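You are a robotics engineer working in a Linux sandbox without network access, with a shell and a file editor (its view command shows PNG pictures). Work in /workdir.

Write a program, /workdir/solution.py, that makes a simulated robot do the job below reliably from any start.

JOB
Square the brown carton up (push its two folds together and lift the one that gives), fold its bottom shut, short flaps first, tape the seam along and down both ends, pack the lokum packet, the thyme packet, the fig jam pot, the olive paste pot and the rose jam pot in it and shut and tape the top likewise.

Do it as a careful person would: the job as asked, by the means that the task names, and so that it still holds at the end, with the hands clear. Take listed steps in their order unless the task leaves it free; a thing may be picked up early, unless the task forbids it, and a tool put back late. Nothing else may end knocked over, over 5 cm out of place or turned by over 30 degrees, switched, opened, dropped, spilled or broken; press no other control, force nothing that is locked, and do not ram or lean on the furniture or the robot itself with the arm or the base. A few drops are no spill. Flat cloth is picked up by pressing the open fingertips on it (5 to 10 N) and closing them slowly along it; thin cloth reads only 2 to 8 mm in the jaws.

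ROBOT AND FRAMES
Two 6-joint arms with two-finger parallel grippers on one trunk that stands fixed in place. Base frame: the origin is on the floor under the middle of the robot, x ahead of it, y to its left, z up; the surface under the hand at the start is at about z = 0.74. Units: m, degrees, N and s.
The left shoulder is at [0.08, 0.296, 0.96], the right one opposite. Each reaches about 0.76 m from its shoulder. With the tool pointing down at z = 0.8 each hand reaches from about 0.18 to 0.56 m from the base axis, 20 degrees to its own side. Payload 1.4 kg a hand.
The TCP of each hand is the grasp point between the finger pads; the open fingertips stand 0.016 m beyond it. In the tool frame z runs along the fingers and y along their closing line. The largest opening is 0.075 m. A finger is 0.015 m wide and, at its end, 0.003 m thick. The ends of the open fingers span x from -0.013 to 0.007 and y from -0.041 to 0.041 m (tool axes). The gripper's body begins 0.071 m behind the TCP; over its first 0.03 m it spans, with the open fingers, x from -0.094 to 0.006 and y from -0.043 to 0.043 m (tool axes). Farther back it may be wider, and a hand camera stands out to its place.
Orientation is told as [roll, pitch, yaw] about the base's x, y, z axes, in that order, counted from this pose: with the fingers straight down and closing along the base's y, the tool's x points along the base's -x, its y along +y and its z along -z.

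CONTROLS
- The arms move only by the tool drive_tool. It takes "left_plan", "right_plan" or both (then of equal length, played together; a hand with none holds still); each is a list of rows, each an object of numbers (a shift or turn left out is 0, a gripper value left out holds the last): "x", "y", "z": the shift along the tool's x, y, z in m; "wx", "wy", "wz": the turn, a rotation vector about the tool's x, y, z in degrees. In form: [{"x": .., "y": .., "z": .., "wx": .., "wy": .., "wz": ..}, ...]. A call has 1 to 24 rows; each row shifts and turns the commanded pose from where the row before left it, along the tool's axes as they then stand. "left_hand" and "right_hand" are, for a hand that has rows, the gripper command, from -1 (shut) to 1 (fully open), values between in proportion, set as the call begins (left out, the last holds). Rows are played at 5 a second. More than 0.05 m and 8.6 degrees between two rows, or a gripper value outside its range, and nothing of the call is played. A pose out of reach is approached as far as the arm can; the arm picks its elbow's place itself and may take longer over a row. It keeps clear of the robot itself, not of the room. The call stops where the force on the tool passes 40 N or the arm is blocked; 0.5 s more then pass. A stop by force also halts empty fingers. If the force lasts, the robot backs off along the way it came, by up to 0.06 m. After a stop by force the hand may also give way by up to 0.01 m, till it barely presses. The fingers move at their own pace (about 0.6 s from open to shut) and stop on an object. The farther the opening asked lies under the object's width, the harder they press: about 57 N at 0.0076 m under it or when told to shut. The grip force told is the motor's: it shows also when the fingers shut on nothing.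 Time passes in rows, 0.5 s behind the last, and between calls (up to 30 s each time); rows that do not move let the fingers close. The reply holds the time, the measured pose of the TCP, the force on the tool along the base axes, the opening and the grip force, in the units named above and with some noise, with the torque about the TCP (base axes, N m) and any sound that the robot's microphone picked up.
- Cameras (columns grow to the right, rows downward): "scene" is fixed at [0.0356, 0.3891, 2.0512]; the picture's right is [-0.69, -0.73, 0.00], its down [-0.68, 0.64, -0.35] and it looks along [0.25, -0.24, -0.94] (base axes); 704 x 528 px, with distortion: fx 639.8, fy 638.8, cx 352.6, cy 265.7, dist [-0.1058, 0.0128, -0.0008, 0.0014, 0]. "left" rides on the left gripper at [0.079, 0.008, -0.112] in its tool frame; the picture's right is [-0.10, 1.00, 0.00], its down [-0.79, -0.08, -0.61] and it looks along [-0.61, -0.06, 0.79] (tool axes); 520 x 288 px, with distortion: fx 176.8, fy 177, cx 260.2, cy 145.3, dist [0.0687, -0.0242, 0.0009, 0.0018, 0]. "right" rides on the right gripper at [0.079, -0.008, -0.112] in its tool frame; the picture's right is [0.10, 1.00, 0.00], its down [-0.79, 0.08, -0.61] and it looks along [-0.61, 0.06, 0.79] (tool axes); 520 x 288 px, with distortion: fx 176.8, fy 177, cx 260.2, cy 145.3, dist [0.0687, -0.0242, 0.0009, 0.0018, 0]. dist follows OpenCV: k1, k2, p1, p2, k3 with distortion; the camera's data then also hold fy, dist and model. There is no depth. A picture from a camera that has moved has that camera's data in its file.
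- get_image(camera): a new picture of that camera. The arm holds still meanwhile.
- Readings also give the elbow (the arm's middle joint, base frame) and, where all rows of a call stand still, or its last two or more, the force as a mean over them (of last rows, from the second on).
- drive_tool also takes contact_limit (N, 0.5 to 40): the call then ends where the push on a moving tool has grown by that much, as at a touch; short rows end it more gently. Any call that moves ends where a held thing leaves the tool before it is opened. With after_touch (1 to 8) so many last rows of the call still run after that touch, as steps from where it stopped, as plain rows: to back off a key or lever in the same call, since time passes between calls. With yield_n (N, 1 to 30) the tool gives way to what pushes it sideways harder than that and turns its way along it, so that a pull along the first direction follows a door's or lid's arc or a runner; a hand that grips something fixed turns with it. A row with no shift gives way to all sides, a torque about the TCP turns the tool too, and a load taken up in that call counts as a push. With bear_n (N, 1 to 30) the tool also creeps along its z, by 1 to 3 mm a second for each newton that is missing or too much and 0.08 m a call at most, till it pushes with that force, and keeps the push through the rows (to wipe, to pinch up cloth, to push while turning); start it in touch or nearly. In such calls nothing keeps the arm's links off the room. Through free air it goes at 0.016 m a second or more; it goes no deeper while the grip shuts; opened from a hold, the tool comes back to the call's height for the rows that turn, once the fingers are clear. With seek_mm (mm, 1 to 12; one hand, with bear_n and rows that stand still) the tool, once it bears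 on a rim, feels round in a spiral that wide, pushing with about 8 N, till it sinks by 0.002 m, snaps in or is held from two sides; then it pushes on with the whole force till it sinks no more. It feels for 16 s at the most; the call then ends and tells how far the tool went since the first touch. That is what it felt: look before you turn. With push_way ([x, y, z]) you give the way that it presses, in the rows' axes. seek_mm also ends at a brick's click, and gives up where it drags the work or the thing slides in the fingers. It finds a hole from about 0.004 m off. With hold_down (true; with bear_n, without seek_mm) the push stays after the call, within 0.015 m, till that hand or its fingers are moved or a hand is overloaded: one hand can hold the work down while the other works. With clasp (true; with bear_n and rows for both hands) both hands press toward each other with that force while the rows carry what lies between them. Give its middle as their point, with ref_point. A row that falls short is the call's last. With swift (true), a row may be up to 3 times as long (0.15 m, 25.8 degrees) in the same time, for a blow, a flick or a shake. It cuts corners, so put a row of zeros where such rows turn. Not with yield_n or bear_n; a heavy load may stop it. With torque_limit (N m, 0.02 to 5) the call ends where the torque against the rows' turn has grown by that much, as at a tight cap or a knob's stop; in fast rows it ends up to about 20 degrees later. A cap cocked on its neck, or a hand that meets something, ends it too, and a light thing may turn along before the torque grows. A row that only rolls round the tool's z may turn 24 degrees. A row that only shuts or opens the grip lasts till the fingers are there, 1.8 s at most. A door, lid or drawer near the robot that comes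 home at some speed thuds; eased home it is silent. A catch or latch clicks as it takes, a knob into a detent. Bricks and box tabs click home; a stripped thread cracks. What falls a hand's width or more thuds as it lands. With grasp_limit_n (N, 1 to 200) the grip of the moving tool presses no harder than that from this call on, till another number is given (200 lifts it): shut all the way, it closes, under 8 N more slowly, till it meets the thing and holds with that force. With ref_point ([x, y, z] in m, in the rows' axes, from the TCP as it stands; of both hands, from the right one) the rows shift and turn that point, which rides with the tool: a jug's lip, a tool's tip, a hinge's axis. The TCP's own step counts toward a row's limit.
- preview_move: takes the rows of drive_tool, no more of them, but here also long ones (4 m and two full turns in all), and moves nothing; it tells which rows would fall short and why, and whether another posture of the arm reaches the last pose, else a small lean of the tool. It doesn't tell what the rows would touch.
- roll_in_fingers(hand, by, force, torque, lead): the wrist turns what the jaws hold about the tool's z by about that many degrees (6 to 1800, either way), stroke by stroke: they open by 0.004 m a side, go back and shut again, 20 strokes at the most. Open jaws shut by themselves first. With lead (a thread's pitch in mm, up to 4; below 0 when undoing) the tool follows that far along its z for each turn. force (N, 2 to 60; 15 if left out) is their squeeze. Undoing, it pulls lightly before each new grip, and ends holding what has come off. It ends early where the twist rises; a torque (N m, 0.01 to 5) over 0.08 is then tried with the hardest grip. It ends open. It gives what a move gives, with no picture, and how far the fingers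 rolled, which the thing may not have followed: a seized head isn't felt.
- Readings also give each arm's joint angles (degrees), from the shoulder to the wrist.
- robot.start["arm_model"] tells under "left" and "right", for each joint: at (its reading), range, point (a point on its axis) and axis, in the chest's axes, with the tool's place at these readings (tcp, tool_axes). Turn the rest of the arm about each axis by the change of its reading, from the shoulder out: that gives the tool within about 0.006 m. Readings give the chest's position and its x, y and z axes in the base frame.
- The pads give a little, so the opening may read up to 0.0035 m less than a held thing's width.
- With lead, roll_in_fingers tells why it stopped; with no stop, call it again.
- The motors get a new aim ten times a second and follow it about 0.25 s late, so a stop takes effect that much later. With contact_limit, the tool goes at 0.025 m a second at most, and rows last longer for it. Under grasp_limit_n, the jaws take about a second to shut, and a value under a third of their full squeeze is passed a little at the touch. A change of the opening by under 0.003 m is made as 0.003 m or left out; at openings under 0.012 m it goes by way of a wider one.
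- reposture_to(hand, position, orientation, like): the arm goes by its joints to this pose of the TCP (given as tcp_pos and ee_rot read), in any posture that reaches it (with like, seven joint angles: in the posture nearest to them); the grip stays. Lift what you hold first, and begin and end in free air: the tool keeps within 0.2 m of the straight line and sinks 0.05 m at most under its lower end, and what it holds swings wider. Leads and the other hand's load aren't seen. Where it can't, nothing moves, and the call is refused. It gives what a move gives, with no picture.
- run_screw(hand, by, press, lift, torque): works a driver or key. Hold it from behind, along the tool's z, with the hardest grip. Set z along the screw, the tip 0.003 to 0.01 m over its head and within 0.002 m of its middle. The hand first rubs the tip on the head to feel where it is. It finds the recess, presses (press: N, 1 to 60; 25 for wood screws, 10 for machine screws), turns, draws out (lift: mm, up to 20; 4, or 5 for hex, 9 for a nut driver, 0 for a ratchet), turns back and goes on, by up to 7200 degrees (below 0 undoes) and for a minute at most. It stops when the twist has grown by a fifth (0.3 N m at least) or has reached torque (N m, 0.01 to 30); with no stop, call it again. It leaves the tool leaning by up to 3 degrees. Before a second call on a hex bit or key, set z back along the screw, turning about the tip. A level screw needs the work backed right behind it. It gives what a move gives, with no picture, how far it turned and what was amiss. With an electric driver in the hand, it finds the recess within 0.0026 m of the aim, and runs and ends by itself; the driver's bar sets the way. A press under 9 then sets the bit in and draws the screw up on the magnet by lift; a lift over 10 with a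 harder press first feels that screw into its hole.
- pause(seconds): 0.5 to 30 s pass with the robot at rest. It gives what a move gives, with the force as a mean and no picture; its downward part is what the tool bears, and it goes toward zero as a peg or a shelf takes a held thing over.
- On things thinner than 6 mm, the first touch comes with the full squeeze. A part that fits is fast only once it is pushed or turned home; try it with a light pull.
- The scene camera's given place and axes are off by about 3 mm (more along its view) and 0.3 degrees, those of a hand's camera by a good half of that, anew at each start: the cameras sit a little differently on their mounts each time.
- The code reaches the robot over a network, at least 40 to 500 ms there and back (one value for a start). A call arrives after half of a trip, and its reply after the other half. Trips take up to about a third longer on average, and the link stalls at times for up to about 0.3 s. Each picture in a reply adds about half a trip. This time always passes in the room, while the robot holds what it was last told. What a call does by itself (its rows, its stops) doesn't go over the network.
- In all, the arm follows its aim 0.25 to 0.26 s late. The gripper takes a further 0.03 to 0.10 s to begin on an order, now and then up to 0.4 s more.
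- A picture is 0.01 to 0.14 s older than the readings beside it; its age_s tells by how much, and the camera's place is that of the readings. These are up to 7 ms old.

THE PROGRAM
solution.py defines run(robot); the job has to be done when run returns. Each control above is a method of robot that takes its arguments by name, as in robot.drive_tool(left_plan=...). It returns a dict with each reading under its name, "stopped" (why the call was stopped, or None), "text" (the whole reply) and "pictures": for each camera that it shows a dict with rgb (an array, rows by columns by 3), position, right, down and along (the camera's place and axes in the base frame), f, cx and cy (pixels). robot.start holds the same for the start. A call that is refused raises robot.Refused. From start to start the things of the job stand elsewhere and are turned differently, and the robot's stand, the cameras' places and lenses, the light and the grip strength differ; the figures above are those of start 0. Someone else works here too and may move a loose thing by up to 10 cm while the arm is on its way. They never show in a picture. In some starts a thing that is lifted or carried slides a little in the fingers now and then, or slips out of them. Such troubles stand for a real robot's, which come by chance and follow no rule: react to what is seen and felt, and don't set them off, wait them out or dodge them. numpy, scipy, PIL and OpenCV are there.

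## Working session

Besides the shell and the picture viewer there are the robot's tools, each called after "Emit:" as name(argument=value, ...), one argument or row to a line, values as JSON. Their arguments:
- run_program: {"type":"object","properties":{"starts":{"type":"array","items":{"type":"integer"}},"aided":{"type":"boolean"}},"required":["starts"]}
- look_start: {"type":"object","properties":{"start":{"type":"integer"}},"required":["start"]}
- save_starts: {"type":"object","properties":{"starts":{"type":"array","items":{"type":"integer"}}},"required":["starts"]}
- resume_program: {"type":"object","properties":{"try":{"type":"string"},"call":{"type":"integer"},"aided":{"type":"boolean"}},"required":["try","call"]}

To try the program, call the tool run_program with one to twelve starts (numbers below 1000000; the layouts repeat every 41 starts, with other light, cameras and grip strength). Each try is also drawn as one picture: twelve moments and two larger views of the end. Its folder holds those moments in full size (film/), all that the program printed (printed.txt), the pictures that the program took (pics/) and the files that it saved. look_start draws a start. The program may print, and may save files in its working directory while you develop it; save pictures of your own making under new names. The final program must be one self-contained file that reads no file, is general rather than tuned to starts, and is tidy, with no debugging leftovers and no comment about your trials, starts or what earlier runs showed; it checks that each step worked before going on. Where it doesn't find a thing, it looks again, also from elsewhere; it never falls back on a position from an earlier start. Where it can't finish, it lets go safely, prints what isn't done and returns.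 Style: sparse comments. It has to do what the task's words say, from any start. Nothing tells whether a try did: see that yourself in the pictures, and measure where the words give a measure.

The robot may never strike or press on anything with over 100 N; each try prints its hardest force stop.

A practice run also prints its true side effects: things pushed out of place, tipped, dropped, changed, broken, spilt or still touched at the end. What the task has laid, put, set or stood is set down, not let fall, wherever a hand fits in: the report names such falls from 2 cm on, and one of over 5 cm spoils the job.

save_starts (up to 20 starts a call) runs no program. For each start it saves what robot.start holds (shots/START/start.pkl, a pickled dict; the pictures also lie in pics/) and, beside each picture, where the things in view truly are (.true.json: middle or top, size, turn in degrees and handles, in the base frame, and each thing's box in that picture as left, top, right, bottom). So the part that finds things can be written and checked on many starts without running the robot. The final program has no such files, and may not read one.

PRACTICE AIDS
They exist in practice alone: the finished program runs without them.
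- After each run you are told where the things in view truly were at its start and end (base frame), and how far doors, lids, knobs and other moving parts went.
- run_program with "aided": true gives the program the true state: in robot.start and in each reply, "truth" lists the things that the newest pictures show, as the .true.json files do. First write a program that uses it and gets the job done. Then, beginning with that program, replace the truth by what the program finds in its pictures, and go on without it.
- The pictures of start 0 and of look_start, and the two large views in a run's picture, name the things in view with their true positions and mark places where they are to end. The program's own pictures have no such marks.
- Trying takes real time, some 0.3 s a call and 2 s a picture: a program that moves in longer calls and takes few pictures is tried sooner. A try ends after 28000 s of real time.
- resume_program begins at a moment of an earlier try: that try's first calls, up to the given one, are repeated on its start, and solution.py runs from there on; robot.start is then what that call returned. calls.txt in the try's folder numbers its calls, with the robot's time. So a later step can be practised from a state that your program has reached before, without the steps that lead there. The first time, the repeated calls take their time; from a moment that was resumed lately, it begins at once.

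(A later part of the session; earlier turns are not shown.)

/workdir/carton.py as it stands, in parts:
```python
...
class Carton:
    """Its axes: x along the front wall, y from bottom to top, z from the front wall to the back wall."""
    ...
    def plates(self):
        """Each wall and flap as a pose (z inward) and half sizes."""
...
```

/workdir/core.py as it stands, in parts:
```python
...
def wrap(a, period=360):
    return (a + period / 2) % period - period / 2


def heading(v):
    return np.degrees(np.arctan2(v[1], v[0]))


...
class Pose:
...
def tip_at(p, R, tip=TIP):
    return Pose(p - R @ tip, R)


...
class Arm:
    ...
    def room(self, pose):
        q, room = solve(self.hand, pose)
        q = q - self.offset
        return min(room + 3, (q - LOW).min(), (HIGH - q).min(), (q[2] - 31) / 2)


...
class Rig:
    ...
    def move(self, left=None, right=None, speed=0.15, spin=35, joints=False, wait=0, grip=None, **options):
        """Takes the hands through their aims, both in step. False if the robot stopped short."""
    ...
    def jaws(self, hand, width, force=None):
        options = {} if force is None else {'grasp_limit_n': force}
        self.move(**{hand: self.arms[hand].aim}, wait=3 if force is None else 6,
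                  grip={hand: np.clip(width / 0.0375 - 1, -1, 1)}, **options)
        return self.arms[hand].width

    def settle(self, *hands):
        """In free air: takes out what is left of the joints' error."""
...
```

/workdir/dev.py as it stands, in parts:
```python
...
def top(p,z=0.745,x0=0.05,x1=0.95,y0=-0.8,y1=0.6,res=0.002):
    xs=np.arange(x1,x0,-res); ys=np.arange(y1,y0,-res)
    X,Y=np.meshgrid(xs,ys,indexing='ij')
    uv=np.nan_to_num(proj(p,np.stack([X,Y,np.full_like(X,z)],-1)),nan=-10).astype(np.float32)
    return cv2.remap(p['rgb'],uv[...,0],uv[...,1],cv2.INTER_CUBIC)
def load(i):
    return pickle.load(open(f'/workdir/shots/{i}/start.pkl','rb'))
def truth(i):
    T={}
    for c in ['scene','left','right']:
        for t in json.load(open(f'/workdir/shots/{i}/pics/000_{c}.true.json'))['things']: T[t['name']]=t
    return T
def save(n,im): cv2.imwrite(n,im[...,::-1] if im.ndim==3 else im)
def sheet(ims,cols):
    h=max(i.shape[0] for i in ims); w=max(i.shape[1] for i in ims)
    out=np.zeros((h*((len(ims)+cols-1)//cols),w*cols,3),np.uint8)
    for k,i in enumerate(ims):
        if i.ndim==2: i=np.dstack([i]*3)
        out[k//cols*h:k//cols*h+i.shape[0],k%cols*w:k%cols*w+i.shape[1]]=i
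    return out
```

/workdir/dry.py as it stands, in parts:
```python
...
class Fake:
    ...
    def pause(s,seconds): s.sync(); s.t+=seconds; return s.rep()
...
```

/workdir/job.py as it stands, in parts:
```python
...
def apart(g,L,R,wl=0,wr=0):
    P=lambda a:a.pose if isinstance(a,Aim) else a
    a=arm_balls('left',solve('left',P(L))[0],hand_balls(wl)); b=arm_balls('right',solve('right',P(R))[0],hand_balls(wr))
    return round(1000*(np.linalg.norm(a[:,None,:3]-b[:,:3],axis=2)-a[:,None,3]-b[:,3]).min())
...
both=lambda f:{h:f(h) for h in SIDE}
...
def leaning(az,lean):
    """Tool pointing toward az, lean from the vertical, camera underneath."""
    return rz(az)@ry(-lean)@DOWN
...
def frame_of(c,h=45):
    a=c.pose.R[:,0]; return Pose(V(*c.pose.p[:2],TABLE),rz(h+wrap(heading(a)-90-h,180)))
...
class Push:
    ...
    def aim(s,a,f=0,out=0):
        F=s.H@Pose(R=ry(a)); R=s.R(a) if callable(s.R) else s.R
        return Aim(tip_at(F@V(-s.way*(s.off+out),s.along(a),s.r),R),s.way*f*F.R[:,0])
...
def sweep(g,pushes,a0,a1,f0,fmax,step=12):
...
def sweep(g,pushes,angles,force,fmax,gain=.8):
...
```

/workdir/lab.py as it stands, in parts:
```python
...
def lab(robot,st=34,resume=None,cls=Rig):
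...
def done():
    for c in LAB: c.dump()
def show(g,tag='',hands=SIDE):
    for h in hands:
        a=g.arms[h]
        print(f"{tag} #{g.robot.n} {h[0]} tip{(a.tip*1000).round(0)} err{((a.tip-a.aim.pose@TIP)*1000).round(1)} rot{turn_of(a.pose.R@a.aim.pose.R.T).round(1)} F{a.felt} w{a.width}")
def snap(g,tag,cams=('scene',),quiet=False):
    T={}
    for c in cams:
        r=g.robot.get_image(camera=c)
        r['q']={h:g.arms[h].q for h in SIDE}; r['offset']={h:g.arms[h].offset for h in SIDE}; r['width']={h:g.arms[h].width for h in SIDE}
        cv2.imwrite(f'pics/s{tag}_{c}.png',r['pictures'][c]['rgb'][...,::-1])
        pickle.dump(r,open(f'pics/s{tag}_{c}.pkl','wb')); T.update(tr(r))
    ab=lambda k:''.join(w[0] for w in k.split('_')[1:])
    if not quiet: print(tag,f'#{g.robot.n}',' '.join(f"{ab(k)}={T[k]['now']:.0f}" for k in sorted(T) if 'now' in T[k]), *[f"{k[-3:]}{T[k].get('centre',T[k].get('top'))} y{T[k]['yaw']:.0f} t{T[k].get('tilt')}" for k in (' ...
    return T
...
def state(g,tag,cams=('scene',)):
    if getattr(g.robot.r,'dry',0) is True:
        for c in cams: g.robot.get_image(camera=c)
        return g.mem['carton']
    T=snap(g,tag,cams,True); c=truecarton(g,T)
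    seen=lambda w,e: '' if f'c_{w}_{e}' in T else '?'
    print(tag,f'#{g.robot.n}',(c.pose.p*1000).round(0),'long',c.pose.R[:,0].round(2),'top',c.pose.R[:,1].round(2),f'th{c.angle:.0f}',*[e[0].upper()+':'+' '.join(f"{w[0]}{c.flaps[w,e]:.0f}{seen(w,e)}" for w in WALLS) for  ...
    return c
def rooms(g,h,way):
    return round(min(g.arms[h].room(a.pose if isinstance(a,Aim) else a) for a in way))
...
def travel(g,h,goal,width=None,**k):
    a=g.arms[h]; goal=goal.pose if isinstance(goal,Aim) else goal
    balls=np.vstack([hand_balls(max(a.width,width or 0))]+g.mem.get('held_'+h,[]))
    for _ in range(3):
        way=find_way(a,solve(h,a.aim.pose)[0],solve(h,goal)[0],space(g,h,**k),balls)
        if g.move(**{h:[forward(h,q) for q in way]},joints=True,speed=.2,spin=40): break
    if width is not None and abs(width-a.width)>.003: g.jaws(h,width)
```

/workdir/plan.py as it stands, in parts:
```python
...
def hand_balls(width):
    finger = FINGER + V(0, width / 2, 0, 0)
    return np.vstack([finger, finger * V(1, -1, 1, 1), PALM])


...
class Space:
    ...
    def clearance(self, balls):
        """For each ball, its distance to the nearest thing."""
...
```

Emit:
resume_program(
  try="047_start34",
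  call=266,
  aided=true,
)

```text
start 34: the program ran to its end; ended at 534 s after 19 calls; force stops 0; side effects: none; picture: runs/050_start34/film.png
truly, at the start (base frame, m): brown carton middle [0.444, -0.048, 0.742], turned -100.0 degrees; lokum packet middle [0.545, 0.395, 0.759], turned -77.0 degrees; brown carton inside top [0.4, -0.04, 0.813], turned -100.0 degrees; thyme packet middle [0.571, 0.278, 0.761], turned -77.0 degrees; fig jam pot middle [0.614, 0.441, 0.765], turned -77.0 degrees; olive paste pot middle [0.632, 0.363, 0.765], turned -77.0 degrees; rose jam pot middle [0.649, 0.285, 0.765], turned -77.0 degrees; brown carton left bottom flap middle [0.368, -0.004, 0.748], turned to 0.0 degrees (shut 90.0, open 0.0); brown carton front bottom flap middle [0.359, -0.033, 0.742], turned to 0.0 degrees (shut 90.0, open 0.0); brown carton back bottom flap middle [0.334, -0.171, 0.751], turned to 0.0 degrees (shut 90.0, open 0.0); brown carton left wall middle [0.449, -0.019, 0.748], turned to 2.0 degrees (shut 90.0, open 0.0); brown carton back wall middle [0.419, -0.186, 0.751], turned to 178.0 degrees (shut 90.0, open 0.0); brown carton left top flap middle [0.53, -0.033, 0.748], turned to 0.0 degrees (shut 90.0, open 0.0); brown carton front top flap middle [0.529, -0.063, 0.742], turned to 0.0 degrees (shut 90.0, open 0.0); brown carton back top flap middle [0.504, -0.201, 0.751], turned to 0.0 degrees (shut 90.0, open 0.0)
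truly, at the end (base frame, m): brown carton middle [0.383, -0.149, 0.792], turned 144.0 degrees; lokum packet middle [0.545, 0.395, 0.759], turned -77.0 degrees; brown carton inside top [0.425, -0.091, 0.748], turned 144.0 degrees; thyme packet middle [0.571, 0.278, 0.761], turned -77.0 degrees; fig jam pot middle [0.614, 0.441, 0.765], turned -77.0 degrees; olive paste pot middle [0.632, 0.363, 0.765], turned -77.0 degrees; rose jam pot middle [0.649, 0.285, 0.765], turned -77.0 degrees; brown carton back top flap middle [0.461, -0.029, 0.879], turned to -0.0 degrees (shut 90.0, open 0.0); brown carton front top flap middle [0.383, -0.149, 0.879], turned to 0.7 degrees (shut 90.0, open 0.0); brown carton back wall middle [0.461, -0.029, 0.792], turned to 92.8 degrees (shut 90.0, open 0.0); brown carton front bottom flap middle [0.403, -0.12, 0.742], turned to 90.3 degrees (shut 90.0, open 0.0); brown carton back bottom flap middle [0.44, -0.058, 0.742], turned to 90.3 degrees (shut 90.0, open 0.0); brown carton left top flap middle [0.505, -0.149, 0.875], turned to -0.1 degrees (shut 90.0, open 0.0); brown carton left wall middle [0.505, -0.149, 0.792], turned to 87.2 degrees (shut 90.0, open 0.0); brown carton left bottom flap middle [0.475, -0.129, 0.747], turned to 92.4 degrees (shut 90.0, open 0.0); brown carton right top flap middle [0.339, -0.03, 0.875], turned to 0.0 degrees (shut 90.0, open 0.0)
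truly, parts that move: brown carton left bottom flap turns from 90 (shut) to 0 (open) degrees: 0 at the start, 0 to 92.5 on the way, 92.4 at the end; brown carton front bottom flap turns from 90 (shut) to 0 (open) degrees: 0 at the start, 0 to 90.3 on the way, 90.3 at the end; brown carton back bottom flap turns from 90 (shut) to 0 (open) degrees: 0 at the start, 0 to 90.4 on the way, 90.3 at the end; brown carton left wall turns from 90 (shut) to 0 (open) degrees: 2 at the start, 2 to 87.2 on the way, 87.2 at the end; brown carton back wall turns from 90 (shut) to 0 (open) degrees: 178 at the start, 92.8 to 178 on the way, 92.8 at the end; brown carton left top flap turns from 90 (shut) to 0 (open) degrees: 0 at the start, -0.1 to 0 on the way, -0.1 at the end; brown carton front top flap turns from 90 (shut) to 0 (open) degrees: 0 at the start, 0 to 0.7 on the way, 0.7 at the end; brown carton back top flap turns from 90 (shut) to 0 (open) degrees: 0 at the start, 0 to 0 on the way, -0 at the end
{'left': (20, 75), 'right': (0, 70)} [np.float64(11.441760114322989), np.float64(13.649954351430722)]
 #273 l tip[454. -25. 828.] err[-0.9 -1.8 -1.1] rot[-0.3  0.2 -0.2] F[ 7.7  2.9 -2.8] w0.0
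 #273 r tip[ 375. -146.  826.] err[-4.8 -1.5 -2.1] rot[ 0.1  1.  -0.4] F[-6.3 -4.7  2.8] w0.0
t0 #274 [424. -92. 862.] long [ 0.83 -0.56 -0.  ] top [ 0.  0. -1.] th87 B:f90 r90 b90 l92 T:f1 r-0? b-0 l-0 
t1 #276 [ 442. -104.  882.] long [ 0.82 -0.55 -0.15] top [-0.05  0.19 -0.98] th87 B:f90 r90 b90 l92 T:f1 r-0? b-0 l-0 
 #277 l tip[479. -39. 902.] err[-1.5  0.4 -4.6] rot[0.3 1.  0. ] F[ 2.4  3.9 -2.3] w0.0
 #277 r tip[ 398. -162.  902.] err[-7.5 -1.7 -4.3] rot[0.2 1.4 0.1] F[-3.3  1.4 -6.2] w0.0
t2 #278 [446. -99. 864.] long [-0.64  0.55 -0.54] top [-0.51  0.22  0.83] th87 B:f90 r90 b90 l92 T:f1 r-0? b-0 l-0 
t3 #279 [434. -91. 863.] long [-0.79  0.59 -0.17] top [-0.22 -0.01  0.98] th87 B:f90 r90 b90 l92 T:f1 r-0? b-0 l-0 
t4 #281 [442. -97. 863.] long [-0.71  0.57 -0.41] top [-0.41  0.14  0.9 ] th87 B:f90 r90 b90 l92 T:f1 r-0? b-0 l-0 
 #282 l tip[476. -38. 838.] err[ 0.3 -2.3  3.7] rot[-0.  -0.3 -0.2] F[1.2 3.  2.1] w0.0
 #282 r tip[ 391. -157.  832.] err[-9.2  0.7 -3. ] rot[0.4 1.4 0.4] F[ 0.3 -6.4  0.2] w0.0
t5 #283 [427. -86. 803.] long [-0.8   0.6  -0.02] top [-0.09 -0.09  0.99] th87 B:f90 r90 b90 l92 T:f1 r-0? b-0 l-0 
t6 #285 [422. -89. 792.] long [-0.81  0.58  0.  ] top [ 0. -0.  1.] th87 B:f90 r90? b90 l92 T:f1 r0 b-0 l-0
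```

```bash
cd /workdir
cat > /tmp/s2.py <<'E'
import sys; sys.path.insert(0,'/workdir')
from job import *
import dev
arm=Arm('left'); R=Arm('right')
for st in range(40):
    T=dev.truth(st); s=f'{st:2d} '
    for n in ('lokum packet','thyme packet','fig jam pot','olive paste pot','rose jam pot'):
        if n not in T: s+=' ?'.ljust(22); continue
        t=T[n]; p=V(*t['centre']); r=np.hypot(p[0]-.06,p[1]-.3); az=heading(p-V(.06,.3,0))
        ok=[]
        for tilt in range(-10,70,5):
            yaws=[az] if 'pot' in n else [t['yaw'],t['yaw']+180]
            if any(arm.room(Pose(V(p[0],p[1],.785),leaning(y,tilt)))>5 for y in yaws): ok.append(tilt)
        s+=f" ({p[0]:.2f},{p[1]:5.2f}) {ok[0] if ok else 99:3d}..{ok[-1] if ok else 99:2d}"
    print(s,round(T['lokum packet']['yaw']) if 'lokum packet' in T else '')
print(T['lokum packet'],T['fig jam pot'])
E
python /tmp/s2.py
```

```text
 0  (0.43, 0.23) -10..65 (0.48, 0.34) -10..65 (0.35, 0.23) -10..50 (0.38, 0.31) -10..60 (0.41, 0.38) -10..65 68
 1  (0.37, 0.14) -10..65 (0.48, 0.11)   0..65 (0.36, 0.22) -10..55 (0.43, 0.20) -10..65 (0.51, 0.19)   0..65 -13
 2  (0.65, 0.23)  40..65 (0.56, 0.16)  15..65 (0.72, 0.19)  50..65 (0.66, 0.14)  35..65 (0.60, 0.09)  25..65 -142
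 3  (0.68, 0.19)  40..65 (0.56, 0.22)  10..65 (0.68, 0.10)  45..65 (0.61, 0.13)  25..65 (0.53, 0.15)   5..65 162
 4  (0.40, 0.39) -10..45 (0.43, 0.28) -10..65 (0.47, 0.44) -10..65 (0.49, 0.36)  -5..65 (0.51, 0.29)  -5..65 -75
 5  (0.57, 0.25)  10..65 (0.66, 0.34)  40..65 (0.49, 0.28)  -5..65 (0.55, 0.34)   5..65 (0.61, 0.40)  20..65 45
 6  (0.53, 0.32)  -5..65 (0.47, 0.22) -10..65 (0.61, 0.30)  20..65 (0.57, 0.23)  15..65 (0.53, 0.16)   5..65 -124
 7  (0.56, 0.39)  10..65 (0.44, 0.37) -10..65 (0.60, 0.32)  20..65 (0.52, 0.31)   0..65 (0.44, 0.29) -10..65 -168
 8  (0.34, 0.14) -10..65 (0.45, 0.18) -10..65 (0.28, 0.20) -10..40 (0.36, 0.23) -10..55 (0.44, 0.25) -10..65 19
 9  (0.42, 0.17) -10..65 (0.53, 0.23)   0..65 (0.36, 0.22) -10..55 (0.43, 0.26) -10..65 (0.50, 0.30)  -5..65 30
10  (0.59, 0.12)  30..65 (0.68, 0.19)  55..65 (0.52, 0.16)   5..65 (0.58, 0.21)  15..65 (0.64, 0.26)  30..65 38
11  (0.32, 0.28) -10..65 (0.40, 0.20) -10..65 (0.35, 0.36) -10..55 (0.41, 0.30) -10..65 (0.47, 0.24) -10..65 -46
12  (0.57, 0.07)  25..65 (0.68, 0.12)  50..65 (0.51, 0.14)   5..65 (0.58, 0.17)  20..65 (0.66, 0.19)  35..65 22
13  (0.43, 0.18) -10..65 (0.46, 0.06)  -5..65 (0.50, 0.23)  -5..65 (0.52, 0.15)   5..65 (0.54, 0.07)  15..65 -75
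14  (0.57,-0.06)  65..65 (0.57, 0.06)  45..65 (0.49,-0.09)  25..65 (0.49,-0.01)  15..65 (0.49, 0.07)   5..65 88
15  (0.58, 0.09)  99..99 (0.64, 0.20)  99..99 (0.50, 0.10)   5..65 (0.54, 0.17)  10..65 (0.58, 0.24)  15..65 62
16  (0.44, 0.18) -10..65 (0.43, 0.06) -10..65 (0.52, 0.20)   0..65 (0.51, 0.12)   5..65 (0.51, 0.04)  10..65 -94
17  (0.55, 0.25)  10..65 (0.67, 0.25)  35..65 (0.52, 0.33)   0..65 (0.60, 0.33)  20..65 (0.68, 0.33)  40..65 1
18  (0.46, 0.28) -10..55 (0.44, 0.16) -10..65 (0.54, 0.29)   5..65 (0.53, 0.21)   5..65 (0.51, 0.14)   5..65 -98
19  (0.48, 0.21) -10..65 (0.41, 0.11) -10..60 (0.56, 0.19)  10..65 (0.52, 0.12)   5..65 (0.47, 0.06)   5..65 -124
20  (0.74, 0.31)  55..65 (0.63, 0.27)  25..65 (0.80, 0.25)  99..99 (0.72, 0.22)  50..65 (0.65, 0.20)  30..65 -161
21  (0.61, 0.17)  25..65 (0.50, 0.20)  -5..65 (0.62, 0.09)  30..65 (0.54, 0.11)  15..65 (0.47, 0.13)  -5..65 163
22  (0.68, 0.34)  40..65 (0.56, 0.37)  10..65 (0.69, 0.26)  40..65 (0.61, 0.28)  20..65 (0.54, 0.29)   5..65 169
23  (0.58, 0.04)  40..65 (0.56, 0.16) -10..65 (0.51,-0.00)  20..65 (0.50, 0.07)   5..65 (0.48, 0.15)  -5..65 101
24  (0.65, 0.28)  30..65 (0.53, 0.23)   5..65 (0.70, 0.21)  45..65 (0.63, 0.18)  25..65 (0.55, 0.16)  10..65 -160
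25  (0.47, 0.18) -10..65 (0.59, 0.18)  20..65 (0.44, 0.25) -10..65 (0.52, 0.26)   0..65 (0.59, 0.26)  15..65 3
26  (0.56, 0.15) -10..65 (0.62, 0.26)  40..65 (0.48, 0.17)  -5..65 (0.52, 0.24)   0..65 (0.56, 0.31)  10..65 61
27  (0.58, 0.32)  15..65 (0.46, 0.34) -10..65 (0.60, 0.24)  20..65 (0.52, 0.25)   0..65 (0.44, 0.26) -10..65 171
28  (0.59, 0.10)  99..99 (0.63, 0.22)  99..99 (0.51, 0.11)   5..65 (0.54, 0.18)   5..65 (0.56, 0.26)  10..65 68
29  (0.54, 0.23)   5..65 (0.45, 0.31) -10..65 (0.50, 0.15)   0..65 (0.45, 0.20) -10..65 (0.39, 0.26) -10..60 138
30  (0.49, 0.17)  -5..65 (0.61, 0.17)  25..65 (0.47, 0.25) -10..65 (0.55, 0.25)   5..65 (0.63, 0.24)  25..65 -3
31  (0.54, 0.18)   5..65 (0.65, 0.23)  35..65 (0.48, 0.24) -10..65 (0.55, 0.27)   5..65 (0.62, 0.30)  25..65 23
32  (0.66, 0.16)  35..65 (0.55, 0.20)  10..65 (0.66, 0.07)  45..65 (0.59, 0.10)  25..65 (0.51, 0.13)   5..65 159
33  (0.46, 0.11)  -5..65 (0.57, 0.07)  25..65 (0.45, 0.20) -10..65 (0.53, 0.17)   5..65 (0.61, 0.15)  25..65 -19
34  (0.55, 0.40) -10..50 (0.57, 0.28) -10..65 (0.61, 0.44)  25..65 (0.63, 0.36)  25..65 (0.65, 0.28)  30..65 -77
35  (0.43, 0.18) -10..65 (0.50, 0.08)   5..65 (0.48, 0.25) -10..65 (0.52, 0.18)   5..65 (0.57, 0.12)  20..65 -56
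36  (0.54, 0.24)   5..65 (0.66, 0.24)  35..65 (0.51, 0.31)  -5..65 (0.59, 0.32)  15..65 (0.67, 0.32)  35..65 1
37  (0.59, 0.40)  20..65 (0.47, 0.42) -10..65 (0.61, 0.32)  20..65 (0.53, 0.34)   0..65 (0.45, 0.35) -10..65 170
38  (0.29, 0.15) -10..65 (0.39, 0.22) -10..65 (0.23, 0.20) -10..25 (0.29, 0.25) -10..35 (0.36, 0.29) -10..55 34
39  (0.43, 0.21) -10..65 (0.55, 0.23)  10..65 (0.39, 0.29) -10..60 (0.47, 0.30) -10..65 (0.55, 0.30)   5..65 6
{'name': 'lokum packet', 'centre': [0.431, 0.213, 0.759], 'size': [0.08, 0.046, 0.03], 'yaw': 6.0, 'tilt': 0, 'foot_top_z': [0.744, 0.774], 'box': [368, 133, 409, 166]} {'name': 'fig jam pot', 'centre': [0.393, 0.288, 0.765], 'size': [0.046, 0.046, 0.043], 'yaw': 6.0, 'tilt': 0, 'foot_top_z': [0.744, 0.787], 'box': [414, 128, 452, 156]}
```

```bash
cd /workdir; cat > /tmp/s3.py <<'E'
import sys; sys.path.insert(0,'/workdir')
from job import *
def upright(splay,lsplay=0):
    fl={(w,'bottom'):90. for w in WALLS}; fl.update({(w,'top'):-(splay if w in('left','right') else lsplay) for w in WALLS})
    return Carton(Pose((0,0,.0525),np.column_stack([Y,Z,X])),90,fl)
for splay,ls in ((0,0),(30,0),(45,0),(30,15)):
    sp=Space([v for k,v in upright(splay,ls).plates().items() if not (isinstance(k,tuple) and k[1]=='bottom')])
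    HB=hand_balls(.06)
    print('splay',splay,ls)
    for x in (0,.028):
        s=''
        for y in np.arange(-.07,.06,.015):
            best=(-99,)
            for t in range(-20,41,5):
                for roll in ((0,) if x==0 else (0,6,12,18)):
                    for yaw in (-15,-8,0,8,15):
                        R=ry(-roll)@leaning(-90+yaw,t); P=tip_at(V(x,y,.03),R)
                        m=sp.clearance(np.column_stack([P@HB[:,:3],HB[:,3]]))[[1,2,3,4,5]+list(range(7,20))].min()
                        best=max(best,(round(m*1000),-abs(yaw),t,roll))
            s+=f' {y*1000:.0f}:{best[0]}(t{best[2]} r{best[3]} w{-best[1]})'
        print(' x',x,s)
E
python /tmp/s3.py
```

```text
splay 0 0
 x 0  -70:-1(t35 r0 w0) -55:-4(t25 r0 w0) -40:-6(t15 r0 w0) -25:-2(t35 r0 w0) -10:1(t25 r0 w0) 5:-1(t15 r0 w0) 20:2(t10 r0 w0) 35:3(t25 r0 w0) 50:5(t20 r0 w0)
 x 0.028  -70:-1(t35 r18 w0) -55:-4(t25 r18 w0) -40:-6(t15 r18 w0) -25:-2(t35 r18 w0) -10:1(t25 r18 w0) 5:0(t-5 r12 w15) 20:2(t10 r18 w8) 35:1(t25 r18 w0) 50:1(t20 r18 w0)
splay 30 0
 x 0  -70:5(t30 r0 w0) -55:2(t25 r0 w8) -40:5(t15 r0 w0) -25:7(t10 r0 w0) -10:7(t5 r0 w0) 5:7(t0 r0 w0) 20:7(t-5 r0 w0) 35:7(t-10 r0 w0) 50:7(t-15 r0 w0)
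 x 0.028  -70:0(t40 r12 w15) -55:0(t25 r18 w8) -40:1(t15 r18 w8) -25:2(t10 r18 w8) -10:2(t10 r18 w8) 5:2(t5 r18 w8) 20:2(t0 r18 w8) 35:2(t-5 r18 w8) 50:1(t-15 r12 w15)
splay 45 0
 x 0  -70:5(t30 r0 w0) -55:6(t20 r0 w0) -40:7(t15 r0 w0) -25:7(t15 r0 w0) -10:7(t10 r0 w0) 5:7(t5 r0 w0) 20:7(t0 r0 w0) 35:7(t0 r0 w0) 50:7(t-5 r0 w0)
 x 0.028  -70:0(t40 r12 w15) -55:0(t25 r18 w8) -40:1(t20 r18 w0) -25:2(t10 r18 w8) -10:2(t30 r18 w8) 5:2(t5 r18 w8) 20:2(t5 r18 w8) 35:2(t0 r18 w8) 50:2(t-5 r18 w8)
splay 30 15
 x 0  -70:5(t30 r0 w0) -55:2(t25 r0 w8) -40:5(t15 r0 w0) -25:7(t10 r0 w0) -10:7(t5 r0 w0) 5:7(t0 r0 w0) 20:7(t-5 r0 w0) 35:7(t-10 r0 w0) 50:7(t-15 r0 w0)
 x 0.028  -70:0(t35 r18 w8) -55:0(t25 r18 w8) -40:1(t15 r18 w8) -25:2(t10 r18 w8) -10:2(t10 r18 w8) 5:2(t5 r18 w8) 20:2(t0 r18 w8) 35:2(t-5 r18 w8) 50:2(t-10 r18 w8)
```

```bash
cd /workdir
cat >> job.py <<'E'
RIM=.1035
def splay(g,W,to=-70):
    P=dict(left=Push(hinge(W,'right',RIM),W.R@leaning(-90,8),r=.056,way=-1,off=.007),right=Push(hinge(W,'left',RIM),W.R@leaning(0,5),r=.056,way=-1,off=.004))
    return P
def hinge(W,wall,rim):
    """y along the crease, z up, x inward."""
    az,half,drop={'front':(0,.07,0),'back':(180,.07,0),'far':(90,.1,.004),'near':(-90,.1,.004)}[wall]
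    return W@Pose(R=rz(az))@Pose((-half,0,rim-drop))
def splay(g,W,to=-70):
    P=dict(left=Push(hinge(W,'near',RIM),W.R@leaning(-90,8),r=.056,way=-1,off=.007),right=Push(hinge(W,'far',RIM),W.R@leaning(0,5),r=.056,way=-1,off=.004))
    print('rooms',[rooms(g,h,[p.aim(a) for a in (0,-35,to)]+[p.aim(0,0,.012).pose+.045*Z]) for h,p in P.items()],apart(g,*[p.aim(0,0,.012) for p in P.values()]))
    for h,p in P.items(): g.jaws(h,0); travel(g,h,p.aim(0,0,.012).pose+.045*Z,gun=False)
    g.move(**both(lambda h:[P[h].aim(0,0,.012),P[h].aim(0)]),speed=.07); state(g,'p0')
    sweep(g,P,range(-10,to-1,-15),lambda a:np.interp(-a,(0,20,70),(0,3,4)),7); state(g,'p1'); g.robot.pause(seconds=6)
    g.move(**both(lambda h:[P[h].aim(to+15),P[h].aim(-25),P[h].aim(-25).pose+.05*Z]),speed=.1)
    return state(g,'p2')
HOLD=V(-.003,0,.006)
def pack(g,W,t,x,y,place_tilt,pick_tilt,off=0,force=12):
    h='left'; arm=g.left; size=V(*t['size']); top=V(*t['centre'])+size[2]/2*Z
    az=heading(top-V(.06,.3,0)); az=az if size[0]<.05 else az+wrap(t['yaw']-az,180)
    pick=tip_at(top+off*rz(az)[:,0]-.011*Z,leaning(az,pick_tilt),HOLD); back=lambda P,d:P@Pose((0,0,-d))
    def at(x,y,z,tilt): return W@tip_at(V(x,y,z+size[2]-.011),ry(-15*x/.028)@leaning(-90,tilt),HOLD)
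    way=[at(0,-.03,.195,25),at(0,np.clip(y-off,-.04,0),.12,max(place_tilt,15)),at(x*.8,y-off,.062,place_tilt),at(x,y-off,.016,place_tilt)]
    print(t['name'],'rooms',[rooms(g,h,[P]) for P in [back(pick,.05),pick,pick+.06*Z]+way])
    travel(g,h,back(pick,.05),size[1]+.024,gun=False); g.settle(h); g.move(left=pick,speed=.08); w=g.jaws(h,0,force); show(g,'',[h])
    g.move(left=pick+.06*Z); g.mem['held_left']=[np.array([[*(HOLD+V(0,0,.012)),.035]])]
    travel(g,h,way[0],gun=False); g.mem['held_left']=[]; g.settle(h); snap(g,'k'+t['name'][:3],['left'],True)
    g.move(left=way[1:],speed=.08,wait=1); show(g,'',[h]); T=snap(g,'l'+t['name'][:3],['left','scene'],True)
    tell=lambda T:[(k[:3],(W.inv()@v['centre']*1000).round(0).tolist(),v.get('tilt')) for k,v in T.items() if k[-3:] in('pot','ket') and abs(W.inv()@v['centre'])[0]<.1]
    print('   held',tell(T)); g.jaws(h,w+.012); g.move(left=way[-2::-1],speed=.12)
    print('   left',tell(snap(g,'m'+t['name'][:3],['left'],True)))
E
cat > solution.py <<'E'
import sys
sys.path.insert(0,'/workdir')
from job import *
import dev
def run(robot):
    g=lab(robot,resume=('050',285)); c=g.mem['carton']; W=frame_of(c)
    c=splay(g,W); W=frame_of(c); T=dev.truth(34)
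    travel(g,'right',Pose((.3,-.35,.98),leaning(0,20)),gun=False)
    for n,a in (('rose jam pot',(.028,-.068,28,32)),('olive paste pot',(-.028,-.068,28,30)),('fig jam pot',(0,-.02,15,28)),('thyme packet',(.028,.045,5,5,.018)),('lokum packet',(-.028,.045,5,5,.02))):
        pack(g,W,T[n],*a); W=frame_of(state(g,'n'+n[:3]))
    done()
E
time python dry.py | grep -v '^ *#'
```

```text
rooms [8, -7] 35
   TIGHT right call 290 -0.7 [ 23.  56.  31.  88.  87. -29.]
   TIGHT right call 291 1.4 [ 21.  52.  44.  78.  87. -31.]
 -10l e[-11.   0.   2.] f[-0.  0. -1.] -10r e[-11.   0.  -5.] f[ 0. -0.  1.]
   TIGHT right call 294 -0.7 [ 18.  60.  31.  82.  88. -34.]
 -25l e[-13.   1.   3.] f[-1.  0. -1.] -25r e[-13.   1.  -0.] f[ 1. -0.  2.]
   TIGHT right call 295 -0.7 [ 17.  67.  31.  88.  87. -35.]
 -40l e[-3.  0.  1.] f[-1.  0. -1.] -40r e[-21.  35. -55.] f[ 7. -5. 14.]
   TIGHT right call 296 -0.7 [ 16.  67.  31.  83.  87. -36.]
 -55l e[-1.  0.  0.] f[-1.  0. -1.] -55r e[-34.  25. -35.] f[12. -5. 12.]
   TIGHT right call 297 -0.7 [ 15.  68.  31.  82.  87. -37.]
 -70l e[-0.  0. -1.] f[-1.  0. -0.] -70r e[-41.  27. -26.] f[14. -5.  9.]
   TIGHT right call 300 -0.7 [ 19.  61.  31.  88.  86. -33.]
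   TIGHT right call 302 -0.7 [-13. -17. 121.  54.  84.  -9.]
rose jam pot rooms [21, 15, 13, -10, 6, -6, 2]
   TIGHT left call 310 -0.7 [48. 60. 31. 76. 95. 12.]
   TIGHT left call 311 -0.7 [48. 59. 31. 75. 93. 11.]
   TIGHT left call 313 -0.7 [48. 55. 42. 51. 95. 11.]
   TIGHT left call 314 -0.7 [ 49.  72.  34.  43. 109.   5.]
   held []
   TIGHT left call 317 0.4 [ 49.  72.  34.  43. 109.   5.]
   TIGHT left call 318 -0.7 [48. 55. 40. 52. 94. 12.]
   TIGHT left call 319 -0.7 [48. 59. 31. 75. 93. 12.]
   left []
olive paste pot rooms [21, 17, 14, -10, 6, 4, 8]
   TIGHT left call 322 -0.7 [-6. 48. 73. 24. 90.  2.]
   TIGHT left call 328 -0.7 [48. 60. 31. 76. 94. 11.]
   TIGHT left call 329 -0.7 [48. 59. 31. 75. 94. 13.]
   TIGHT left call 331 -0.7 [48. 53. 39. 54. 95. 12.]
   TIGHT left call 332 1.5 [45. 66. 46. 32. 80. 17.]
   held []
   TIGHT left call 336 -0.7 [48. 60. 31. 64. 94. 12.]
   TIGHT left call 337 -0.7 [48. 59. 31. 75. 93. 12.]
   left []
fig jam pot rooms [20, 16, 13, -10, -12, -7, -1]
   TIGHT left call 340 -0.7 [-14.  49.  70.  28.  90.   2.]
   TIGHT left call 346 -0.7 [48. 60. 31. 76. 94. 12.]
   TIGHT left call 347 -0.7 [48. 60. 31. 75. 94. 11.]
   TIGHT left call 349 -0.7 [47. 72. 31. 59. 91. 12.]
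   held []
   TIGHT left call 352 -0.7 [47. 72. 31. 59. 91. 12.]
   TIGHT left call 353 -0.7 [48. 59. 31. 75. 94. 11.]
   left []
thyme packet rooms [0, 4, -5, -8, -7, -7, -5]
   TIGHT left call 356 -0.7 [  7.  69.  31.  75.  85. -68.]
   TIGHT left call 357 -0.7 [  7.  69.  31.  75.  85. -68.]
   TIGHT left call 358 -0.7 [  8.  69.  31.  74.  85. -68.]
   TIGHT left call 359 -0.1 [  8.  70.  38.  64.  85. -68.]
   TIGHT left call 361 -0.7 [  8.  73.  31.  82.  85. -68.]
   TIGHT left call 362 -0.7 [ 19.  49.  40.  59. 104. -13.]
   TIGHT left call 363 -0.7 [48. 61. 31. 74. 94. 12.]
   TIGHT left call 364 -0.7 [48. 61. 31. 74. 94. 12.]
   TIGHT left call 366 -0.7 [ 50.  77.  31.  74. 105.  14.]
   held []
   TIGHT left call 369 -0.7 [ 50.  77.  31.  74. 105.  14.]
   TIGHT left call 370 -0.7 [48. 60. 31. 74. 94. 11.]
   left []
lokum packet rooms [12, 14, 11, -7, -5, 0, 6]
   TIGHT left call 373 -0.7 [ -6.  57.  54.  63.  85. -82.]
   TIGHT left call 379 -0.7 [48. 61. 31. 74. 94. 13.]
   TIGHT left call 380 -0.7 [48. 61. 31. 73. 94. 12.]
   TIGHT left call 382 -0.7 [46. 68. 41. 57. 75. 13.]
   held []
   TIGHT left call 386 -0.7 [48. 60. 31. 73. 94. 12.]
   left []
dry time 187.59999999999994
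real	0m1.285s
user	0m1.309s
sys	0m0.084s
```

```bash
cd /workdir; cat > /tmp/s4.py <<'E'
import sys; sys.path.insert(0,'/workdir')
from job import *
arm=Arm('left')
for roll in (0,60,90,110):
  for z in (.78,.83,.88,.93,.97):
    s=f'roll{roll} z{z}:'
    for t in (-15,0,10,20,30,40,50,65):
        ok=[r for r in np.arange(.1,.85,.01) if arm.room(tip_at(V(.06+r,.3,z),leaning(0,t)@rz(roll)))>4]
        s+=f'  t{t}:'+(f'{ok[0]:.2f}-{ok[-1]:.2f}' if ok else '   --    ')
    print(s)
E
python /tmp/s4.py
```

```text
roll0 z0.78:  t-15:0.10-0.41  t0:0.10-0.47  t10:0.10-0.52  t20:0.14-0.56  t30:0.20-0.61  t40:0.25-0.65  t50:0.30-0.69  t65:0.37-0.73
roll0 z0.83:  t-15:0.10-0.38  t0:0.10-0.46  t10:0.10-0.51  t20:0.10-0.55  t30:0.10-0.60  t40:0.20-0.64  t50:0.27-0.68  t65:0.34-0.73
roll0 z0.88:  t-15:0.10-0.34  t0:0.10-0.45  t10:0.10-0.49  t20:0.10-0.54  t30:0.10-0.58  t40:0.12-0.63  t50:0.17-0.68  t65:0.32-0.73
roll0 z0.93:  t-15:0.10-0.27  t0:0.10-0.40  t10:0.10-0.47  t20:0.10-0.51  t30:0.10-0.56  t40:0.10-0.61  t50:0.14-0.66  t65:0.21-0.72
roll0 z0.97:  t-15:   --      t0:0.11-0.35  t10:0.10-0.44  t20:0.10-0.49  t30:0.10-0.54  t40:0.10-0.60  t50:0.12-0.64  t65:0.19-0.71
roll60 z0.78:  t-15:0.10-0.42  t0:0.10-0.49  t10:0.11-0.54  t20:0.16-0.58  t30:0.22-0.63  t40:0.27-0.67  t50:0.31-0.70  t65:0.10-0.74
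roll60 z0.83:  t-15:0.10-0.40  t0:0.10-0.48  t10:0.10-0.53  t20:0.10-0.57  t30:0.10-0.62  t40:0.23-0.66  t50:0.29-0.70  t65:0.10-0.74
roll60 z0.88:  t-15:0.10-0.36  t0:0.10-0.47  t10:0.10-0.51  t20:0.10-0.56  t30:0.10-0.60  t40:0.10-0.65  t50:0.12-0.69  t65:0.10-0.74
roll60 z0.93:  t-15:0.10-0.28  t0:0.10-0.42  t10:0.10-0.49  t20:0.10-0.54  t30:0.10-0.59  t40:0.11-0.63  t50:0.13-0.68  t65:0.16-0.73
roll60 z0.97:  t-15:   --      t0:0.12-0.37  t10:0.10-0.46  t20:0.10-0.51  t30:0.10-0.57  t40:0.12-0.62  t50:0.14-0.66  t65:0.16-0.72
roll90 z0.78:  t-15:0.10-0.44  t0:0.10-0.51  t10:0.13-0.56  t20:0.19-0.60  t30:0.24-0.64  t40:0.28-0.68  t50:0.32-0.71  t65:0.10-0.74
roll90 z0.83:  t-15:0.10-0.41  t0:0.10-0.50  t10:0.10-0.55  t20:0.10-0.59  t30:0.18-0.64  t40:0.26-0.68  t50:0.31-0.71  t65:0.10-0.75
roll90 z0.88:  t-15:0.10-0.37  t0:0.10-0.49  t10:0.10-0.53  t20:0.10-0.58  t30:0.10-0.62  t40:0.11-0.67  t50:0.10-0.71  t65:0.10-0.75
roll90 z0.93:  t-15:0.11-0.28  t0:0.10-0.44  t10:0.10-0.51  t20:0.10-0.56  t30:0.11-0.61  t40:0.13-0.65  t50:0.14-0.70  t65:0.16-0.74
roll90 z0.97:  t-15:   --      t0:0.14-0.39  t10:0.12-0.49  t20:0.11-0.54  t30:0.12-0.59  t40:0.13-0.64  t50:0.15-0.68  t65:0.17-0.74
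roll110 z0.78:  t-15:0.10-0.45  t0:0.10-0.53  t10:0.15-0.57  t20:0.20-0.62  t30:0.26-0.66  t40:0.30-0.69  t50:0.32-0.72  t65:0.10-0.75
roll110 z0.83:  t-15:0.10-0.43  t0:0.10-0.52  t10:0.10-0.56  t20:0.10-0.61  t30:0.21-0.65  t40:0.28-0.69  t50:0.33-0.72  t65:0.10-0.75
roll110 z0.88:  t-15:0.10-0.38  t0:0.10-0.50  t10:0.10-0.55  t20:0.10-0.59  t30:0.10-0.64  t40:0.11-0.68  t50:0.10-0.72  t65:0.10-0.76
roll110 z0.93:  t-15:0.14-0.29  t0:0.10-0.46  t10:0.10-0.52  t20:0.10-0.57  t30:0.12-0.62  t40:0.14-0.67  t50:0.15-0.71  t65:0.16-0.75
roll110 z0.97:  t-15:   --      t0:0.16-0.40  t10:0.13-0.50  t20:0.12-0.55  t30:0.13-0.60  t40:0.14-0.65  t50:0.16-0.70  t65:0.17-0.74
```

```bash
cd /workdir; cat > /tmp/s5.py <<'E'
import sys; sys.path.insert(0,'/workdir')
from job import *
import dev
ims=[]
for st in range(int(sys.argv[1]),int(sys.argv[2])):
    p=dev.load(st)['pictures']['scene']; im=dev.top(p,z=.742,x0=.1,x1=.9,y0=-.75,y1=.65,res=.0037)
    im=(255*(im/255.)**.75).astype(np.uint8).copy()
    px=lambda x,y:(int((.65-y)/.0037),int((.9-x)/.0037))
    cv2.circle(im,px(.06,.3),int(.48/.0037),(0,255,0),1); cv2.circle(im,px(.42,-.1),3,(255,0,0),-1)
    cv2.putText(im,str(st),(4,14),0,.5,(0,255,255),1); ims.append(im)
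dev.save('v/a.png',dev.sheet(ims,4))
E
python /tmp/s5.py 0 20; cp v/a.png v/b.png;  python /tmp/s5.py 20 40
```

```text
(no output)
```

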